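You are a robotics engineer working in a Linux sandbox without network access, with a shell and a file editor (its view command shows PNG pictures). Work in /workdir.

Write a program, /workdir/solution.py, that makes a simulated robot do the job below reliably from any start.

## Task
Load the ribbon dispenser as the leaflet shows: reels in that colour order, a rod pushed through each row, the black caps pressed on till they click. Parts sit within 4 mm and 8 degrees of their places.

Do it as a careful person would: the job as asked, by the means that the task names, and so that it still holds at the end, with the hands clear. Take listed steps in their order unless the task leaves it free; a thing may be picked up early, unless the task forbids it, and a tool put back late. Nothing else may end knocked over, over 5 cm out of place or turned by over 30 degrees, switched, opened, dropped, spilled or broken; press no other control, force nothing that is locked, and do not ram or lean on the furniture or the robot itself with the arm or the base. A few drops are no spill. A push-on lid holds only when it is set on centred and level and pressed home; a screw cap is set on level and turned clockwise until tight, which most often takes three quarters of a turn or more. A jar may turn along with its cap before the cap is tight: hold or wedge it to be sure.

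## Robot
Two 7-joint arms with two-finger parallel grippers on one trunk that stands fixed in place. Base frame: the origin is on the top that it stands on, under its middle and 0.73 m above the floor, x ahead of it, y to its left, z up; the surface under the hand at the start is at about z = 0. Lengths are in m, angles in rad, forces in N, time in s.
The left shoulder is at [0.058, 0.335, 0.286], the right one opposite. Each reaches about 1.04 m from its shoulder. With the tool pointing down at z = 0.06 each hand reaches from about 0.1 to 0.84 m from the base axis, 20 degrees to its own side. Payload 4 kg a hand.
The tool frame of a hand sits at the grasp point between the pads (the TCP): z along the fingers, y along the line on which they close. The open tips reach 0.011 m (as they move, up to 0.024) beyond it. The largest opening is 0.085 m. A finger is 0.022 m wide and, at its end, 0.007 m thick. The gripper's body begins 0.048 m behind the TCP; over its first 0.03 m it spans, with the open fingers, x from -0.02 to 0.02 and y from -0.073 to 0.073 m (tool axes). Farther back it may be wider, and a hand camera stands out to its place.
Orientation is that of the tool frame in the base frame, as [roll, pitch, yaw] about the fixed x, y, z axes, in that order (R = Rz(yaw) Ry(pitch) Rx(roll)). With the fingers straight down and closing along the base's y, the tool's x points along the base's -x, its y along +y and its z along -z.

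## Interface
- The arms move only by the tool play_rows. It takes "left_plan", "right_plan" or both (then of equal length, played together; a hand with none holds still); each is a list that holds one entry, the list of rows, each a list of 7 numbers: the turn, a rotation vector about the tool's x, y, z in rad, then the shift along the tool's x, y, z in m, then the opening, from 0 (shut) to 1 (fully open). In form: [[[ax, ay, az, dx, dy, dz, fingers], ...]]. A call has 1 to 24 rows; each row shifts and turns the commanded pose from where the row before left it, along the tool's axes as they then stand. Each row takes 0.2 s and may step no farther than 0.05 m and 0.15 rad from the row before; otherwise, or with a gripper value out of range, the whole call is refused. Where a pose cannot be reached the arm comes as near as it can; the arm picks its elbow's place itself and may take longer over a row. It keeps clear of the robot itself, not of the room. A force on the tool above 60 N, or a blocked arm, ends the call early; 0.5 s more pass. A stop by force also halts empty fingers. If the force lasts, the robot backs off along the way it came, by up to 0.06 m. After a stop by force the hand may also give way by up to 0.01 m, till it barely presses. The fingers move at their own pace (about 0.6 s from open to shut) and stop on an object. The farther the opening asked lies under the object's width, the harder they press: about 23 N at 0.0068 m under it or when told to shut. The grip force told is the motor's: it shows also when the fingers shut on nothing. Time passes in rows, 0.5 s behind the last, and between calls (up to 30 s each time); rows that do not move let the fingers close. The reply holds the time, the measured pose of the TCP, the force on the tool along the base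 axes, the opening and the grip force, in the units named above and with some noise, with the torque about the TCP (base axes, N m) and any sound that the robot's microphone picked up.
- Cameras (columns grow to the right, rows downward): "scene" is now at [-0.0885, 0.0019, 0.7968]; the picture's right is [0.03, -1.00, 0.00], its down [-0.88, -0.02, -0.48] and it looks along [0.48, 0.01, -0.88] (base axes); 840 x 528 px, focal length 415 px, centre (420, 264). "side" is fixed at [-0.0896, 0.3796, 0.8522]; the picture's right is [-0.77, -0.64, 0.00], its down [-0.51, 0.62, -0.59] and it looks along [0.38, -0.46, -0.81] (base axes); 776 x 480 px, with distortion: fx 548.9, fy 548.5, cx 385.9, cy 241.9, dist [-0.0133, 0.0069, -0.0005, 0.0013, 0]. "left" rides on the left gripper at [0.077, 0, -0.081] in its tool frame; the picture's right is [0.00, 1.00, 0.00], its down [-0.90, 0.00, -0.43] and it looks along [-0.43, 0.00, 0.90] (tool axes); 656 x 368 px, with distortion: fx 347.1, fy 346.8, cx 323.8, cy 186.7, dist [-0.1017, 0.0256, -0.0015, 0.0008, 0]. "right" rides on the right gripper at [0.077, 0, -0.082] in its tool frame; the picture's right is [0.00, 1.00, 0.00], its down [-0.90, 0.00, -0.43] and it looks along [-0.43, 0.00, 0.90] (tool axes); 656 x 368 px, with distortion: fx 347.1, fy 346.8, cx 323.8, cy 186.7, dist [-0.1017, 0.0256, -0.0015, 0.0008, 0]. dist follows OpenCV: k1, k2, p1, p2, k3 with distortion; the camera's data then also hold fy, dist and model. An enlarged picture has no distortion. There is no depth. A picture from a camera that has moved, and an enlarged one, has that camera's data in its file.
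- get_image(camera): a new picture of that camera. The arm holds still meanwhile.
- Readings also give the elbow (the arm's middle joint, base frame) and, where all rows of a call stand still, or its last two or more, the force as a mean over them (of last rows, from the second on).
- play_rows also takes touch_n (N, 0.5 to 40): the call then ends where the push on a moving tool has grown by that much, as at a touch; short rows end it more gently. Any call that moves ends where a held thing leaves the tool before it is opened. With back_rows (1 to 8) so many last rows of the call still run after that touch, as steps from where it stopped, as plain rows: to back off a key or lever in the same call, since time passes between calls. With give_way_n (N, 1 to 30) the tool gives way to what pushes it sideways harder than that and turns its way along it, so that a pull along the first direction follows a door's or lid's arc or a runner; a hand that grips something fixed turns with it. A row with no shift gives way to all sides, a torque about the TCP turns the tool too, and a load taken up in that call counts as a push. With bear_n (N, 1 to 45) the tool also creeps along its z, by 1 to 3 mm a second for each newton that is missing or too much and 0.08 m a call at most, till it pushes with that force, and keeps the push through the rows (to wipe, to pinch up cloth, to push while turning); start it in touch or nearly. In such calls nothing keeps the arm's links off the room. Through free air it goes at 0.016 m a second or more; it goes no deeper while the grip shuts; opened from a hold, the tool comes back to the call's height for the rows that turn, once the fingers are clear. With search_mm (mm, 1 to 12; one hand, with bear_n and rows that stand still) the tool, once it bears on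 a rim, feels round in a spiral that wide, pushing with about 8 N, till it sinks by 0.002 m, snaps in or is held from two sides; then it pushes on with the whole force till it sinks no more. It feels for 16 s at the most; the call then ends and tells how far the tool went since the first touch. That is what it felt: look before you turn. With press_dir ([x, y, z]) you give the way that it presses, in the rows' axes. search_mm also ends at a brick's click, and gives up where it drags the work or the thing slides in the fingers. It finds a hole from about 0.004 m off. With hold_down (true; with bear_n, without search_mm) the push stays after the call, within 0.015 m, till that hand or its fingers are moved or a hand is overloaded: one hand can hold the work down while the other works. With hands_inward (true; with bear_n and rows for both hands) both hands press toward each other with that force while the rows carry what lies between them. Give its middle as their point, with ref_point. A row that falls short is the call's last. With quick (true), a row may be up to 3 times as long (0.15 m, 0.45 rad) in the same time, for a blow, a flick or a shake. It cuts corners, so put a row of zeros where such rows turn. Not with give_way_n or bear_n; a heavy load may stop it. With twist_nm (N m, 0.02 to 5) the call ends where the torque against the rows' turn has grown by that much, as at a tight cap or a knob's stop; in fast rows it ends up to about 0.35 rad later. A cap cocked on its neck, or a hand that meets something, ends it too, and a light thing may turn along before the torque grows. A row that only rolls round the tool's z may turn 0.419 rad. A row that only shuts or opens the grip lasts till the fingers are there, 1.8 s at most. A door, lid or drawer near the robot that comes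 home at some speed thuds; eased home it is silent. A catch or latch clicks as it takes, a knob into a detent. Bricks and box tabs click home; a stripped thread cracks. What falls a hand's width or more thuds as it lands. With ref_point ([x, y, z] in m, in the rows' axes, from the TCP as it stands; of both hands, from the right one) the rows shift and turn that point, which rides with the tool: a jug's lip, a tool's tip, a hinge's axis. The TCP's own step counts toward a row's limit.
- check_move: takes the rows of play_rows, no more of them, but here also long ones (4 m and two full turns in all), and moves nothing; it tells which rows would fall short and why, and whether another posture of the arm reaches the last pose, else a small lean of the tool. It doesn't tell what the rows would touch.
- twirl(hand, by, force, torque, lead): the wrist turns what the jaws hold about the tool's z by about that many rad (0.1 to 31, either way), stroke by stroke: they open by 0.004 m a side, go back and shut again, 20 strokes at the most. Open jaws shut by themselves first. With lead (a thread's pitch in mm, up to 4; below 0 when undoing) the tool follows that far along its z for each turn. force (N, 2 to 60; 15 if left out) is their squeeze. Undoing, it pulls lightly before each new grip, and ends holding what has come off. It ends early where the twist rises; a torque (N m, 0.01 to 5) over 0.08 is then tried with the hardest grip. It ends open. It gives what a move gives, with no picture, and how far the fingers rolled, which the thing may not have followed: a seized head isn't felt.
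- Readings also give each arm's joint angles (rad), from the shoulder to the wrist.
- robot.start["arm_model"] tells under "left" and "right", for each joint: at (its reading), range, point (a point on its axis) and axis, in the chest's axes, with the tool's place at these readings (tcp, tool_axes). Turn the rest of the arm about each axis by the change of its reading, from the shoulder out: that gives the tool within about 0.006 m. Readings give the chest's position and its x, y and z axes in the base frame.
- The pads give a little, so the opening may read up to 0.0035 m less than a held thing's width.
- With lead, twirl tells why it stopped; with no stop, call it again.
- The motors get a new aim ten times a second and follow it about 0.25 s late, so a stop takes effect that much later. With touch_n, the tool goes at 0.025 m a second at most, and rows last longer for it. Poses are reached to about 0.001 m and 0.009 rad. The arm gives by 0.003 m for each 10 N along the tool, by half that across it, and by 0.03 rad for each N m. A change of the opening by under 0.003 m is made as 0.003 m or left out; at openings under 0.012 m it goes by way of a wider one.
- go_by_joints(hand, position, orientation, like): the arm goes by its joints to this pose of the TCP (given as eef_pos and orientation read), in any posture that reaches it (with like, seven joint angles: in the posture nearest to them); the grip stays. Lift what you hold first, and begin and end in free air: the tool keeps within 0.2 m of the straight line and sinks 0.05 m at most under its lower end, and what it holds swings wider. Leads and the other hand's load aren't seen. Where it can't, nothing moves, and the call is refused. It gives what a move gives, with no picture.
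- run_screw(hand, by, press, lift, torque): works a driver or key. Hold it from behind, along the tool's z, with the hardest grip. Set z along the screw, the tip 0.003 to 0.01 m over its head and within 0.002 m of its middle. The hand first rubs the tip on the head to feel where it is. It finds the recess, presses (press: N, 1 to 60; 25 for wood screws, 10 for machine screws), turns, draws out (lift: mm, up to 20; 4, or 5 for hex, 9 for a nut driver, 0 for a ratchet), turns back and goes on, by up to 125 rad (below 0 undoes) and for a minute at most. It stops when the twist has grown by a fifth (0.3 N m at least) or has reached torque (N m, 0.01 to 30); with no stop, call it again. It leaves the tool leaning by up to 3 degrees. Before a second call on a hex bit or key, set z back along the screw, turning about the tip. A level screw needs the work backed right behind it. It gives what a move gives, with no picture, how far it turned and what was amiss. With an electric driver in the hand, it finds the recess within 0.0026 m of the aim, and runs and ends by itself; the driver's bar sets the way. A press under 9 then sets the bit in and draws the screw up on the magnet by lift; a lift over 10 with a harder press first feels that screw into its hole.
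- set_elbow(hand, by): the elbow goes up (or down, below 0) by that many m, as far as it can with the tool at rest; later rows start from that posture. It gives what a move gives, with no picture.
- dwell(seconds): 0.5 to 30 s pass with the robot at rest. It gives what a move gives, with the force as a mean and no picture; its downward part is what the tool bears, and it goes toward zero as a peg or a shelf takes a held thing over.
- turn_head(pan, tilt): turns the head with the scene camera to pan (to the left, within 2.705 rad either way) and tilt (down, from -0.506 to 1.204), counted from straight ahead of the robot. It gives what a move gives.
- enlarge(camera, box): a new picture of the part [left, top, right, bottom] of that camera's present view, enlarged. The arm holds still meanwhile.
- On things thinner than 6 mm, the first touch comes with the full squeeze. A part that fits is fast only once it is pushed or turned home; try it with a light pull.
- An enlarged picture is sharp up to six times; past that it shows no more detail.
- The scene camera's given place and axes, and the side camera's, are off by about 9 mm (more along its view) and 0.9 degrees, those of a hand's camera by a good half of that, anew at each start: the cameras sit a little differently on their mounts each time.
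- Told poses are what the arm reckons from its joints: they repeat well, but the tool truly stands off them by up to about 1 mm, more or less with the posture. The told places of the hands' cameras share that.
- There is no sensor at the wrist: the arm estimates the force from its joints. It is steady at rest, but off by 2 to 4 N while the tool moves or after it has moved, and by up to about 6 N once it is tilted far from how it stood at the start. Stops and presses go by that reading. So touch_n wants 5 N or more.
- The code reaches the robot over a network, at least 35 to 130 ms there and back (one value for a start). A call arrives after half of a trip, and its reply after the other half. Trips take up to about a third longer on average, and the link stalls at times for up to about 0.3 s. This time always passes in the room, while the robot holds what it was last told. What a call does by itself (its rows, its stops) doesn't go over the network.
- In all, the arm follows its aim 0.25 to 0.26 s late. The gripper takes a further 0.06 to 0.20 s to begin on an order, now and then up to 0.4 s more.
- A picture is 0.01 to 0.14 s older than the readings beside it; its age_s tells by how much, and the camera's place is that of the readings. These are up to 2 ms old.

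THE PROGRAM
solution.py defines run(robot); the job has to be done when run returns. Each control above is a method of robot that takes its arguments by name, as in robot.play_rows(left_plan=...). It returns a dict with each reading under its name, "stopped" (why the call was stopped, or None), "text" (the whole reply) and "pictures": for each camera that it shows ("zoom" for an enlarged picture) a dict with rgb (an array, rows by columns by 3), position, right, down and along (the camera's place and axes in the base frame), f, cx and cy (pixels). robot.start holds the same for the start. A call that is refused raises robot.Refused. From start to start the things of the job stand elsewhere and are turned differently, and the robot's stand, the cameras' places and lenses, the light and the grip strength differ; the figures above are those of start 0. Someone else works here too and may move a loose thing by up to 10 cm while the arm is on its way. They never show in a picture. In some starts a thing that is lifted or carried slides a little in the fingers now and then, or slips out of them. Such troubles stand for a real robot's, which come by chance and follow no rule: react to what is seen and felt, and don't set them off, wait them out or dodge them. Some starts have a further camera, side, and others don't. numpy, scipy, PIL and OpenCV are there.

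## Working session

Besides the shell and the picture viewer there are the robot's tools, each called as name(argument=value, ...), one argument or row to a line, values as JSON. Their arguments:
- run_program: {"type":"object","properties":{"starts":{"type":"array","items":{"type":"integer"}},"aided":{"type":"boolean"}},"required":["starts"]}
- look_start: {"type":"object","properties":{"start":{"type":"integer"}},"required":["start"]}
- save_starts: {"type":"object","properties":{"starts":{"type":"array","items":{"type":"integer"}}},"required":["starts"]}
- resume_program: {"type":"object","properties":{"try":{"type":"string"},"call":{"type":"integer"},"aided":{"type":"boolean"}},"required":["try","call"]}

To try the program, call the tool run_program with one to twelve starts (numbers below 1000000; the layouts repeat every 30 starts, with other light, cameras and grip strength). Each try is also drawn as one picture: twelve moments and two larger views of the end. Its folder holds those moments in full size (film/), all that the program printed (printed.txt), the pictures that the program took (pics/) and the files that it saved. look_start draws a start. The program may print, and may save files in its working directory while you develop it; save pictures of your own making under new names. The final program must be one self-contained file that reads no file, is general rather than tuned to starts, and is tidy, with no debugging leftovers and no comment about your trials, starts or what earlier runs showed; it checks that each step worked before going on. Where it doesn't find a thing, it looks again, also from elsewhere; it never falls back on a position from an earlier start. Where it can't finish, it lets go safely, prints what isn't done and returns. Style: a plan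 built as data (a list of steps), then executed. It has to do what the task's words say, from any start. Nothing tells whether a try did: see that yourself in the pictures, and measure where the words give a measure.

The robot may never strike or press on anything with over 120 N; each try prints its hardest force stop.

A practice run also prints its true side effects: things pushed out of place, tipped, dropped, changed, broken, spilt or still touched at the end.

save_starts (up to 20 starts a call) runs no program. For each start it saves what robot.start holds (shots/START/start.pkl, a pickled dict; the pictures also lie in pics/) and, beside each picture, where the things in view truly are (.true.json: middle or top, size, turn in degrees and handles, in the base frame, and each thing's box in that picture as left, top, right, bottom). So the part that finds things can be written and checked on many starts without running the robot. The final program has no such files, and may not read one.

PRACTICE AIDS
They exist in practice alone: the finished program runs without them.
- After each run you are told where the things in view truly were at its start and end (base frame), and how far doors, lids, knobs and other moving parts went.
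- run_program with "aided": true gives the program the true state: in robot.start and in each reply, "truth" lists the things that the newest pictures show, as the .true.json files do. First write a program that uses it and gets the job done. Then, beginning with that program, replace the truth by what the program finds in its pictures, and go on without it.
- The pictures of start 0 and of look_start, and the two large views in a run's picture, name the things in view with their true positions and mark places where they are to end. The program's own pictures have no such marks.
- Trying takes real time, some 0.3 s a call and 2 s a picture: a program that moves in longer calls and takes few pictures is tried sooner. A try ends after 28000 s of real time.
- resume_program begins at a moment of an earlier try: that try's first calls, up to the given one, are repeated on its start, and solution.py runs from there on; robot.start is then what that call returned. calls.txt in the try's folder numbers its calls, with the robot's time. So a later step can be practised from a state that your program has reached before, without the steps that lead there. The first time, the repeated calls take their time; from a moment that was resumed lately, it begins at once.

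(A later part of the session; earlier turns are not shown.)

run_program(
  starts=[61002,61167,71003,71036,71069,71102,71135,71168,71201,71234,71267,71300],
)

```text
start 61002: the program ran to its end; ended at 619 s after 348 calls; force stops 0; side effects: none; picture: runs/060_start61002/film.png
truly, at the start (base frame, m): green ribbon reel middle [0.242, 0.296, 0.036], turned 0.0 degrees; teal ribbon reel middle [0.337, 0.14, 0.036], turned 0.0 degrees; blue ribbon reel middle [0.242, 0.192, 0.036], turned 0.0 degrees; purple ribbon reel middle [0.337, 0.244, 0.036], turned 0.0 degrees; wooden rod middle [0.203, -0.238, 0.027], turned -157.0 degrees; pink ribbon reel middle [0.242, 0.244, 0.036], turned 0.0 degrees; red ribbon reel middle [0.337, 0.296, 0.036], turned 0.0 degrees; orange ribbon reel middle [0.242, 0.14, 0.036], turned 0.0 degrees; yellow ribbon reel middle [0.337, 0.192, 0.036], turned 0.0 degrees; wooden rod middle [0.161, -0.238, 0.027], turned -157.0 degrees; black end cap middle [0.172, 0.104, 0.022], turned 0.0 degrees; black end cap middle [0.172, 0.159, 0.022], turned 0.0 degrees; ribbon leaflet middle [0.526, -0.017, 0.133], turned -91.0 degrees; ribbon dispenser middle [0.285, -0.02, 0.036], turned -90.0 degrees; ribbon work board middle [0.275, -0.02, 0.013], turned -90.0 degrees
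truly, at the end (base frame, m): green ribbon reel middle [0.244, 0.029, 0.042], turned -180.0 degrees; teal ribbon reel middle [0.245, -0.003, 0.042], turned 0.0 degrees; blue ribbon reel middle [0.245, -0.035, 0.042], turned -180.0 degrees; purple ribbon reel middle [0.245, -0.067, 0.042], turned 0.0 degrees; wooden rod middle [0.324, -0.025, 0.041], turned -180.0 degrees; pink ribbon reel middle [0.324, 0.029, 0.042], turned -180.0 degrees; red ribbon reel middle [0.325, -0.003, 0.042], turned 0.0 degrees; orange ribbon reel middle [0.325, -0.035, 0.042], turned 0.0 degrees; yellow ribbon reel middle [0.325, -0.067, 0.042], turned 0.0 degrees; wooden rod middle [0.244, -0.025, 0.041], turned -180.0 degrees; black end cap middle [0.244, 0.063, 0.041], turned 0.0 degrees; black end cap middle [0.324, 0.064, 0.041], turned 0.0 degrees
Done: the dispenser is loaded.

start 61167: the program ran to its end; ended at 607 s after 356 calls; force stops 0; side effects: none; picture: runs/060_start61167/film.png
truly, at the start (base frame, m): green ribbon reel middle [0.242, 0.246, 0.036], turned 0.0 degrees; teal ribbon reel middle [0.337, 0.09, 0.036], turned 0.0 degrees; blue ribbon reel middle [0.242, 0.142, 0.036], turned 0.0 degrees; purple ribbon reel middle [0.337, 0.194, 0.036], turned 0.0 degrees; wooden rod middle [0.203, -0.288, 0.027], turned -157.0 degrees; pink ribbon reel middle [0.242, 0.194, 0.036], turned 0.0 degrees; red ribbon reel middle [0.337, 0.246, 0.036], turned 0.0 degrees; orange ribbon reel middle [0.242, 0.09, 0.036], turned 0.0 degrees; yellow ribbon reel middle [0.337, 0.142, 0.036], turned 0.0 degrees; wooden rod middle [0.161, -0.288, 0.027], turned -157.0 degrees; black end cap middle [0.172, 0.054, 0.022], turned 0.0 degrees; black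 end cap middle [0.172, 0.109, 0.022], turned 0.0 degrees; ribbon leaflet middle [0.546, -0.057, 0.133], turned -93.0 degrees; ribbon dispenser middle [0.285, -0.07, 0.036], turned -90.0 degrees; ribbon work board middle [0.275, -0.07, 0.013], turned -90.0 degrees
truly, at the end (base frame, m): green ribbon reel middle [0.244, -0.021, 0.042], turned 180.0 degrees; teal ribbon reel middle [0.245, -0.054, 0.042], turned 0.0 degrees; blue ribbon reel middle [0.246, -0.085, 0.042], turned 0.0 degrees; purple ribbon reel middle [0.245, -0.117, 0.042], turned 0.0 degrees; wooden rod middle [0.325, -0.075, 0.041], turned -180.0 degrees; pink ribbon reel middle [0.326, -0.022, 0.042], turned 0.0 degrees; red ribbon reel middle [0.326, -0.053, 0.042], turned 0.0 degrees; orange ribbon reel middle [0.326, -0.085, 0.042], turned 0.0 degrees; yellow ribbon reel middle [0.326, -0.117, 0.042], turned 0.0 degrees; wooden rod middle [0.245, -0.075, 0.041], turned -180.0 degrees; black end cap middle [0.245, 0.014, 0.041], turned 0.0 degrees; black end cap middle [0.325, 0.014, 0.041], turned 0.0 degrees
Done: the dispenser is loaded.

start 71003: the program ran to its end; ended at 571 s after 345 calls; force stops 0; side effects: none; picture: runs/060_start71003/film.png
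truly, at the start (base frame, m): green ribbon reel middle [0.292, 0.346, 0.036], turned 0.0 degrees; teal ribbon reel middle [0.387, 0.19, 0.036], turned 0.0 degrees; blue ribbon reel middle [0.292, 0.242, 0.036], turned 0.0 degrees; purple ribbon reel middle [0.387, 0.294, 0.036], turned 0.0 degrees; wooden rod middle [0.253, -0.188, 0.027], turned -157.0 degrees; pink ribbon reel middle [0.292, 0.294, 0.036], turned 0.0 degrees; red ribbon reel middle [0.387, 0.346, 0.036], turned 0.0 degrees; orange ribbon reel middle [0.292, 0.19, 0.036], turned 0.0 degrees; yellow ribbon reel middle [0.387, 0.242, 0.036], turned 0.0 degrees; wooden rod middle [0.211, -0.188, 0.027], turned -157.0 degrees; black end cap middle [0.222, 0.154, 0.022], turned 0.0 degrees; black end cap middle [0.222, 0.209, 0.022], turned 0.0 degrees; ribbon dispenser middle [0.335, 0.03, 0.036], turned -90.0 degrees; ribbon leaflet middle [0.594, 0.04, 0.133], turned -92.0 degrees; ribbon work board middle [0.325, 0.03, 0.013], turned -90.0 degrees
truly, at the end (base frame, m): green ribbon reel middle [0.294, 0.078, 0.042], turned -180.0 degrees; teal ribbon reel middle [0.295, 0.046, 0.042], turned 0.0 degrees; blue ribbon reel middle [0.296, 0.014, 0.042], turned 0.0 degrees; purple ribbon reel middle [0.296, -0.017, 0.042], turned 1.0 degrees; wooden rod middle [0.375, 0.025, 0.041], turned -180.0 degrees; pink ribbon reel middle [0.375, 0.078, 0.042], turned 0.0 degrees; red ribbon reel middle [0.376, 0.046, 0.042], turned 0.0 degrees; orange ribbon reel middle [0.376, 0.015, 0.042], turned 0.0 degrees; yellow ribbon reel middle [0.376, -0.018, 0.042], turned 0.0 degrees; wooden rod middle [0.295, 0.024, 0.041], turned -180.0 degrees; black end cap middle [0.375, 0.113, 0.041], turned 0.0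 degrees; black end cap middle [0.295, 0.113, 0.041], turned 1.0 degrees
Done: the dispenser is loaded.

start 71036: the program ran to its end; ended at 582 s after 347 calls; force stops 0; side effects: none; picture: runs/060_start71036/film.png
truly, at the start (base frame, m): green ribbon reel middle [0.292, 0.296, 0.036], turned 0.0 degrees; teal ribbon reel middle [0.387, 0.14, 0.036], turned 0.0 degrees; blue ribbon reel middle [0.292, 0.192, 0.036], turned 0.0 degrees; purple ribbon reel middle [0.387, 0.244, 0.036], turned 0.0 degrees; wooden rod middle [0.253, -0.238, 0.027], turned -157.0 degrees; pink ribbon reel middle [0.292, 0.244, 0.036], turned 0.0 degrees; red ribbon reel middle [0.387, 0.296, 0.036], turned 0.0 degrees; orange ribbon reel middle [0.292, 0.14, 0.036], turned 0.0 degrees; yellow ribbon reel middle [0.387, 0.192, 0.036], turned 0.0 degrees; wooden rod middle [0.211, -0.238, 0.027], turned -157.0 degrees; black end cap middle [0.222, 0.104, 0.022], turned 0.0 degrees; black end cap middle [0.222, 0.159, 0.022], turned 0.0 degrees; ribbon dispenser middle [0.335, -0.02, 0.036], turned -90.0 degrees; ribbon work board middle [0.325, -0.02, 0.013], turned -90.0 degrees; ribbon leaflet middle [0.588, -0.086, 0.133], turned -90.0 degrees
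truly, at the end (base frame, m): green ribbon reel middle [0.294, 0.029, 0.042], turned -180.0 degrees; teal ribbon reel middle [0.296, -0.004, 0.042], turned 0.0 degrees; blue ribbon reel middle [0.296, -0.035, 0.042], turned 0.0 degrees; purple ribbon reel middle [0.296, -0.067, 0.042], turned 0.0 degrees; wooden rod middle [0.375, -0.026, 0.041], turned -180.0 degrees; pink ribbon reel middle [0.376, 0.029, 0.042], turned 0.0 degrees; red ribbon reel middle [0.376, -0.004, 0.042], turned 0.0 degrees; orange ribbon reel middle [0.376, -0.035, 0.042], turned 0.0 degrees; yellow ribbon reel middle [0.376, -0.067, 0.042], turned 0.0 degrees; wooden rod middle [0.295, -0.026, 0.041], turned -180.0 degrees; black end cap middle [0.295, 0.063, 0.041], turned 0.0 degrees; black end cap middle [0.375, 0.063, 0.041], turned 0.0 degrees
Done: the dispenser is loaded.

start 71069: the program ran to its end; ended at 584 s after 345 calls; force stops 0; side effects: none; picture: runs/060_start71069/film.png
truly, at the start (base frame, m): green ribbon reel middle [0.242, 0.296, 0.036], turned 0.0 degrees; teal ribbon reel middle [0.337, 0.14, 0.036], turned 0.0 degrees; blue ribbon reel middle [0.242, 0.192, 0.036], turned 0.0 degrees; purple ribbon reel middle [0.337, 0.244, 0.036], turned 0.0 degrees; wooden rod middle [0.203, -0.238, 0.027], turned -157.0 degrees; pink ribbon reel middle [0.242, 0.244, 0.036], turned 0.0 degrees; red ribbon reel middle [0.337, 0.296, 0.036], turned 0.0 degrees; orange ribbon reel middle [0.242, 0.14, 0.036], turned 0.0 degrees; yellow ribbon reel middle [0.337, 0.192, 0.036], turned 0.0 degrees; wooden rod middle [0.161, -0.238, 0.027], turned -157.0 degrees; black end cap middle [0.172, 0.104, 0.022], turned 0.0 degrees; black end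 cap middle [0.172, 0.159, 0.022], turned 0.0 degrees; ribbon leaflet middle [0.554, -0.055, 0.133], turned -88.0 degrees; ribbon dispenser middle [0.285, -0.02, 0.036], turned -90.0 degrees; ribbon work board middle [0.275, -0.02, 0.013], turned -90.0 degrees
truly, at the end (base frame, m): green ribbon reel middle [0.243, 0.029, 0.042], turned -180.0 degrees; teal ribbon reel middle [0.244, -0.003, 0.042], turned 0.0 degrees; blue ribbon reel middle [0.245, -0.035, 0.042], turned 0.0 degrees; purple ribbon reel middle [0.244, -0.067, 0.042], turned 0.0 degrees; wooden rod middle [0.324, -0.025, 0.041], turned -180.0 degrees; pink ribbon reel middle [0.326, 0.029, 0.042], turned 0.0 degrees; red ribbon reel middle [0.325, -0.004, 0.042], turned 0.0 degrees; orange ribbon reel middle [0.324, -0.035, 0.042], turned 1.0 degrees; yellow ribbon reel middle [0.324, -0.067, 0.042], turned 0.0 degrees; wooden rod middle [0.244, -0.025, 0.041], turned -180.0 degrees; black end cap middle [0.324, 0.064, 0.041], turned 0.0 degrees; black end cap middle [0.244, 0.064, 0.041], turned 0.0 degrees
Done: the dispenser is loaded.

start 71102: the program ran to its end; ended at 595 s after 352 calls; force stops 0; side effects: none; picture: runs/060_start71102/film.png
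truly, at the start (base frame, m): green ribbon reel middle [0.242, 0.296, 0.036], turned 0.0 degrees; teal ribbon reel middle [0.337, 0.14, 0.036], turned 0.0 degrees; blue ribbon reel middle [0.242, 0.192, 0.036], turned 0.0 degrees; purple ribbon reel middle [0.337, 0.244, 0.036], turned 0.0 degrees; wooden rod middle [0.203, -0.238, 0.027], turned -157.0 degrees; pink ribbon reel middle [0.242, 0.244, 0.036], turned 0.0 degrees; red ribbon reel middle [0.337, 0.296, 0.036], turned 0.0 degrees; orange ribbon reel middle [0.242, 0.14, 0.036], turned 0.0 degrees; yellow ribbon reel middle [0.337, 0.192, 0.036], turned 0.0 degrees; wooden rod middle [0.161, -0.238, 0.027], turned -157.0 degrees; black end cap middle [0.172, 0.104, 0.022], turned 0.0 degrees; black end cap middle [0.172, 0.159, 0.022], turned 0.0 degrees; ribbon leaflet middle [0.558, 0.0, 0.133], turned -89.0 degrees; ribbon dispenser middle [0.285, -0.02, 0.036], turned -90.0 degrees; ribbon work board middle [0.275, -0.02, 0.013], turned -90.0 degrees
truly, at the end (base frame, m): green ribbon reel middle [0.244, 0.028, 0.042], turned -180.0 degrees; teal ribbon reel middle [0.246, -0.004, 0.042], turned 0.0 degrees; blue ribbon reel middle [0.245, -0.037, 0.042], turned -180.0 degrees; purple ribbon reel middle [0.246, -0.068, 0.042], turned 0.0 degrees; wooden rod middle [0.325, -0.026, 0.041], turned -180.0 degrees; pink ribbon reel middle [0.324, 0.028, 0.042], turned -180.0 degrees; red ribbon reel middle [0.325, -0.004, 0.042], turned 0.0 degrees; orange ribbon reel middle [0.325, -0.036, 0.042], turned 0.0 degrees; yellow ribbon reel middle [0.326, -0.068, 0.042], turned 0.0 degrees; wooden rod middle [0.245, -0.026, 0.041], turned -180.0 degrees; black end cap middle [0.244, 0.062, 0.041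], turned 0.0 degrees; black end cap middle [0.324, 0.063, 0.041], turned 0.0 degrees
Done: the dispenser is loaded.

start 71135: the program ran to its end; ended at 566 s after 346 calls; force stops 0; side effects: none; picture: runs/060_start71135/film.png
truly, at the start (base frame, m): green ribbon reel middle [0.292, 0.346, 0.036], turned 0.0 degrees; teal ribbon reel middle [0.387, 0.19, 0.036], turned 0.0 degrees; blue ribbon reel middle [0.292, 0.242, 0.036], turned 0.0 degrees; purple ribbon reel middle [0.387, 0.294, 0.036], turned 0.0 degrees; wooden rod middle [0.253, -0.187, 0.027], turned -157.0 degrees; pink ribbon reel middle [0.292, 0.294, 0.036], turned 0.0 degrees; red ribbon reel middle [0.387, 0.346, 0.036], turned 0.0 degrees; orange ribbon reel middle [0.292, 0.19, 0.036], turned 0.0 degrees; yellow ribbon reel middle [0.387, 0.242, 0.036], turned 0.0 degrees; wooden rod middle [0.211, -0.188, 0.027], turned -157.0 degrees; black end cap middle [0.222, 0.154, 0.022], turned 0.0 degrees; black end cap middle [0.222, 0.209, 0.022], turned 0.0 degrees; ribbon dispenser middle [0.335, 0.03, 0.036], turned -90.0 degrees; ribbon work board middle [0.325, 0.03, 0.013], turned -90.0 degrees; ribbon leaflet middle [0.601, 0.055, 0.133], turned -89.0 degrees
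truly, at the end (base frame, m): green ribbon reel middle [0.296, 0.077, 0.042], turned 0.0 degrees; teal ribbon reel middle [0.295, 0.045, 0.042], turned 1.0 degrees; blue ribbon reel middle [0.295, 0.013, 0.042], turned 0.0 degrees; purple ribbon reel middle [0.296, -0.019, 0.042], turned 0.0 degrees; wooden rod middle [0.374, 0.023, 0.041], turned -180.0 degrees; pink ribbon reel middle [0.375, 0.077, 0.042], turned 0.0 degrees; red ribbon reel middle [0.376, 0.046, 0.042], turned 0.0 degrees; orange ribbon reel middle [0.375, 0.014, 0.042], turned 0.0 degrees; yellow ribbon reel middle [0.375, -0.018, 0.042], turned 0.0 degrees; wooden rod middle [0.295, 0.024, 0.041], turned -180.0 degrees; black end cap middle [0.374, 0.112, 0.041], turned 0.0 degrees; black end cap middle [0.294, 0.113, 0.041], turned 1.0 degrees
Done: the dispenser is loaded.

start 71168: the program ran to its end; ended at 672 s after 390 calls; force stops 0; side effects: none; picture: runs/060_start71168/film.png
truly, at the start (base frame, m): green ribbon reel middle [0.292, 0.246, 0.036], turned 0.0 degrees; teal ribbon reel middle [0.387, 0.09, 0.036], turned 0.0 degrees; blue ribbon reel middle [0.292, 0.142, 0.036], turned 0.0 degrees; purple ribbon reel middle [0.387, 0.194, 0.036], turned 0.0 degrees; wooden rod middle [0.253, -0.288, 0.027], turned -157.0 degrees; pink ribbon reel middle [0.292, 0.194, 0.036], turned 0.0 degrees; red ribbon reel middle [0.387, 0.246, 0.036], turned 0.0 degrees; orange ribbon reel middle [0.292, 0.09, 0.036], turned 0.0 degrees; yellow ribbon reel middle [0.387, 0.142, 0.036], turned 0.0 degrees; wooden rod middle [0.211, -0.288, 0.027], turned -157.0 degrees; black end cap middle [0.222, 0.054, 0.022], turned 0.0 degrees; black end cap middle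 [0.222, 0.109, 0.022], turned 0.0 degrees; ribbon leaflet middle [0.59, -0.088, 0.133], turned -89.0 degrees; ribbon dispenser middle [0.335, -0.07, 0.036], turned -90.0 degrees; ribbon work board middle [0.325, -0.07, 0.013], turned -90.0 degrees
truly, at the end (base frame, m): green ribbon reel middle [0.296, -0.022, 0.042], turned 0.0 degrees; teal ribbon reel middle [0.295, -0.054, 0.042], turned 0.0 degrees; blue ribbon reel middle [0.295, -0.086, 0.042], turned 0.0 degrees; purple ribbon reel middle [0.296, -0.118, 0.042], turned 0.0 degrees; wooden rod middle [0.375, -0.076, 0.041], turned -180.0 degrees; pink ribbon reel middle [0.376, -0.022, 0.042], turned 0.0 degrees; red ribbon reel middle [0.376, -0.054, 0.042], turned 0.0 degrees; orange ribbon reel middle [0.376, -0.085, 0.042], turned 0.0 degrees; yellow ribbon reel middle [0.377, -0.117, 0.042], turned 0.0 degrees; wooden rod middle [0.295, -0.076, 0.041], turned -180.0 degrees; black end cap middle [0.295, 0.013, 0.041], turned 0.0 degrees; black end cap middle [0.375, 0.013, 0.041], turned 0.0 degrees
black cap of the near row: the fingers did not shut on the black cap as they should
Done: the dispenser is loaded.

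start 71201: the program ran to its end; ended at 600 s after 352 calls; force stops 0; side effects: none; picture: runs/060_start71201/film.png
truly, at the start (base frame, m): green ribbon reel middle [0.242, 0.296, 0.036], turned 0.0 degrees; teal ribbon reel middle [0.337, 0.14, 0.036], turned 0.0 degrees; blue ribbon reel middle [0.242, 0.192, 0.036], turned 0.0 degrees; purple ribbon reel middle [0.337, 0.244, 0.036], turned 0.0 degrees; wooden rod middle [0.203, -0.238, 0.027], turned -157.0 degrees; pink ribbon reel middle [0.242, 0.244, 0.036], turned 0.0 degrees; red ribbon reel middle [0.337, 0.296, 0.036], turned 0.0 degrees; orange ribbon reel middle [0.242, 0.14, 0.036], turned 0.0 degrees; yellow ribbon reel middle [0.337, 0.192, 0.036], turned 0.0 degrees; wooden rod middle [0.161, -0.238, 0.027], turned -157.0 degrees; black end cap middle [0.172, 0.104, 0.022], turned 0.0 degrees; black end cap middle [0.172, 0.159, 0.022], turned 0.0 degrees; ribbon leaflet middle [0.532, -0.029, 0.133], turned -89.0 degrees; ribbon dispenser middle [0.285, -0.02, 0.036], turned -90.0 degrees; ribbon work board middle [0.275, -0.02, 0.013], turned -90.0 degrees
truly, at the end (base frame, m): green ribbon reel middle [0.244, 0.029, 0.042], turned 180.0 degrees; teal ribbon reel middle [0.246, -0.003, 0.042], turned 0.0 degrees; blue ribbon reel middle [0.244, -0.035, 0.042], turned -180.0 degrees; purple ribbon reel middle [0.246, -0.067, 0.042], turned 0.0 degrees; wooden rod middle [0.325, -0.025, 0.041], turned -180.0 degrees; pink ribbon reel middle [0.324, 0.029, 0.042], turned 180.0 degrees; red ribbon reel middle [0.326, -0.004, 0.042], turned 0.0 degrees; orange ribbon reel middle [0.326, -0.036, 0.042], turned 0.0 degrees; yellow ribbon reel middle [0.326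, -0.067, 0.042], turned 0.0 degrees; wooden rod middle [0.245, -0.025, 0.041], turned -180.0 degrees; black end cap middle [0.245, 0.064, 0.041], turned 0.0 degrees; black end cap middle [0.325, 0.064, 0.041], turned 0.0 degrees
Done: the dispenser is loaded.

start 71234: the program ran to its end; ended at 604 s after 351 calls; force stops 0; side effects: none; picture: runs/060_start71234/film.png
truly, at the start (base frame, m): green ribbon reel middle [0.242, 0.296, 0.036], turned 0.0 degrees; teal ribbon reel middle [0.337, 0.14, 0.036], turned 0.0 degrees; blue ribbon reel middle [0.242, 0.192, 0.036], turned 0.0 degrees; purple ribbon reel middle [0.337, 0.244, 0.036], turned 0.0 degrees; wooden rod middle [0.203, -0.238, 0.027], turned -157.0 degrees; pink ribbon reel middle [0.242, 0.244, 0.036], turned 0.0 degrees; red ribbon reel middle [0.337, 0.296, 0.036], turned 0.0 degrees; orange ribbon reel middle [0.242, 0.14, 0.036], turned 0.0 degrees; yellow ribbon reel middle [0.337, 0.192, 0.036], turned 0.0 degrees; wooden rod middle [0.161, -0.238, 0.027], turned -157.0 degrees; black end cap middle [0.172, 0.104, 0.022], turned 0.0 degrees; black end cap middle [0.172, 0.159, 0.022], turned 0.0 degrees; ribbon leaflet middle [0.556, -0.02, 0.133], turned -88.0 degrees; ribbon dispenser middle [0.285, -0.02, 0.036], turned -90.0 degrees; ribbon work board middle [0.275, -0.02, 0.013], turned -90.0 degrees
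truly, at the end (base frame, m): green ribbon reel middle [0.244, 0.029, 0.042], turned -180.0 degrees; teal ribbon reel middle [0.244, -0.004, 0.042], turned 0.0 degrees; blue ribbon reel middle [0.245, -0.035, 0.042], turned 0.0 degrees; purple ribbon reel middle [0.245, -0.068, 0.042], turned 0.0 degrees; wooden rod middle [0.324, -0.025, 0.041], turned -180.0 degrees; pink ribbon reel middle [0.324, 0.029, 0.042], turned -180.0 degrees; red ribbon reel middle [0.325, -0.003, 0.042], turned 0.0 degrees; orange ribbon reel middle [0.324, -0.036, 0.042], turned 0.0 degrees; yellow ribbon reel middle [0.325, -0.067, 0.042], turned 0.0 degrees; wooden rod middle [0.244, -0.025, 0.041], turned 180.0 degrees; black end cap middle [0.244, 0.064, 0.041], turned 0.0 degrees; black end cap middle [0.324, 0.064, 0.041], turned 1.0 degrees
Done: the dispenser is loaded.

start 71267: the program ran to its end; ended at 582 s after 347 calls; force stops 0; side effects: none; picture: runs/060_start71267/film.png
truly, at the start (base frame, m): green ribbon reel middle [0.242, 0.296, 0.036], turned 0.0 degrees; teal ribbon reel middle [0.337, 0.14, 0.036], turned 0.0 degrees; blue ribbon reel middle [0.242, 0.192, 0.036], turned 0.0 degrees; purple ribbon reel middle [0.337, 0.244, 0.036], turned 0.0 degrees; wooden rod middle [0.203, -0.238, 0.027], turned -157.0 degrees; pink ribbon reel middle [0.242, 0.244, 0.036], turned 0.0 degrees; red ribbon reel middle [0.337, 0.296, 0.036], turned 0.0 degrees; orange ribbon reel middle [0.242, 0.14, 0.036], turned 0.0 degrees; yellow ribbon reel middle [0.337, 0.192, 0.036], turned 0.0 degrees; wooden rod middle [0.161, -0.238, 0.027], turned -157.0 degrees; black end cap middle [0.172, 0.104, 0.022], turned 0.0 degrees; black end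 cap middle [0.172, 0.159, 0.022], turned 0.0 degrees; ribbon leaflet middle [0.553, 0.059, 0.133], turned -90.0 degrees; ribbon dispenser middle [0.285, -0.02, 0.036], turned -90.0 degrees; ribbon work board middle [0.275, -0.02, 0.013], turned -90.0 degrees
truly, at the end (base frame, m): green ribbon reel middle [0.244, 0.028, 0.042], turned -180.0 degrees; teal ribbon reel middle [0.245, -0.005, 0.042], turned 0.0 degrees; blue ribbon reel middle [0.246, -0.036, 0.042], turned 0.0 degrees; purple ribbon reel middle [0.245, -0.068, 0.042], turned 0.0 degrees; wooden rod middle [0.325, -0.025, 0.041], turned -180.0 degrees; pink ribbon reel middle [0.324, 0.028, 0.042], turned -180.0 degrees; red ribbon reel middle [0.326, -0.004, 0.042], turned 0.0 degrees; orange ribbon reel middle [0.326, -0.036, 0.042], turned 0.0 degrees; yellow ribbon reel middle [0.326, -0.068, 0.042], turned 0.0 degrees; wooden rod middle [0.245, -0.026, 0.041], turned -180.0 degrees; black end cap middle [0.324, 0.063, 0.041], turned 1.0 degrees; black end cap middle [0.244, 0.062, 0.041], turned 0.0 degrees
Done: the dispenser is loaded.

start 71300: the program ran to its end; ended at 596 s after 348 calls; force stops 0; side effects: none; picture: runs/060_start71300/film.png
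truly, at the start (base frame, m): green ribbon reel middle [0.292, 0.346, 0.036], turned 0.0 degrees; teal ribbon reel middle [0.387, 0.19, 0.036], turned 0.0 degrees; blue ribbon reel middle [0.292, 0.242, 0.036], turned 0.0 degrees; purple ribbon reel middle [0.387, 0.294, 0.036], turned 0.0 degrees; wooden rod middle [0.253, -0.187, 0.027], turned -157.0 degrees; pink ribbon reel middle [0.292, 0.294, 0.036], turned 0.0 degrees; red ribbon reel middle [0.387, 0.346, 0.036], turned 0.0 degrees; orange ribbon reel middle [0.292, 0.19, 0.036], turned 0.0 degrees; yellow ribbon reel middle [0.387, 0.242, 0.036], turned 0.0 degrees; wooden rod middle [0.211, -0.188, 0.027], turned -157.0 degrees; black end cap middle [0.222, 0.154, 0.022], turned 0.0 degrees; black end cap middle [0.222, 0.209, 0.022], turned 0.0 degrees; ribbon dispenser middle [0.335, 0.03, 0.036], turned -90.0 degrees; ribbon leaflet middle [0.587, 0.106, 0.133], turned -88.0 degrees; ribbon work board middle [0.325, 0.03, 0.013], turned -90.0 degrees
truly, at the end (base frame, m): green ribbon reel middle [0.294, 0.079, 0.042], turned -180.0 degrees; teal ribbon reel middle [0.295, 0.047, 0.042], turned 0.0 degrees; blue ribbon reel middle [0.296, 0.015, 0.042], turned 0.0 degrees; purple ribbon reel middle [0.296, -0.017, 0.042], turned 0.0 degrees; wooden rod middle [0.375, 0.025, 0.041], turned -180.0 degrees; pink ribbon reel middle [0.374, 0.079, 0.042], turned -180.0 degrees; red ribbon reel middle [0.376, 0.047, 0.042], turned 0.0 degrees; orange ribbon reel middle [0.376, 0.015, 0.042], turned 0.0 degrees; yellow ribbon reel middle [0.374, -0.017, 0.042], turned 0.0 degrees; wooden rod middle [0.295, 0.025, 0.041], turned -180.0 degrees; black end cap middle [0.295, 0.114, 0.041], turned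 0.0 degrees; black end cap middle [0.375, 0.114, 0.041], turned 0.0 degrees
Done: the dispenser is loaded.
```

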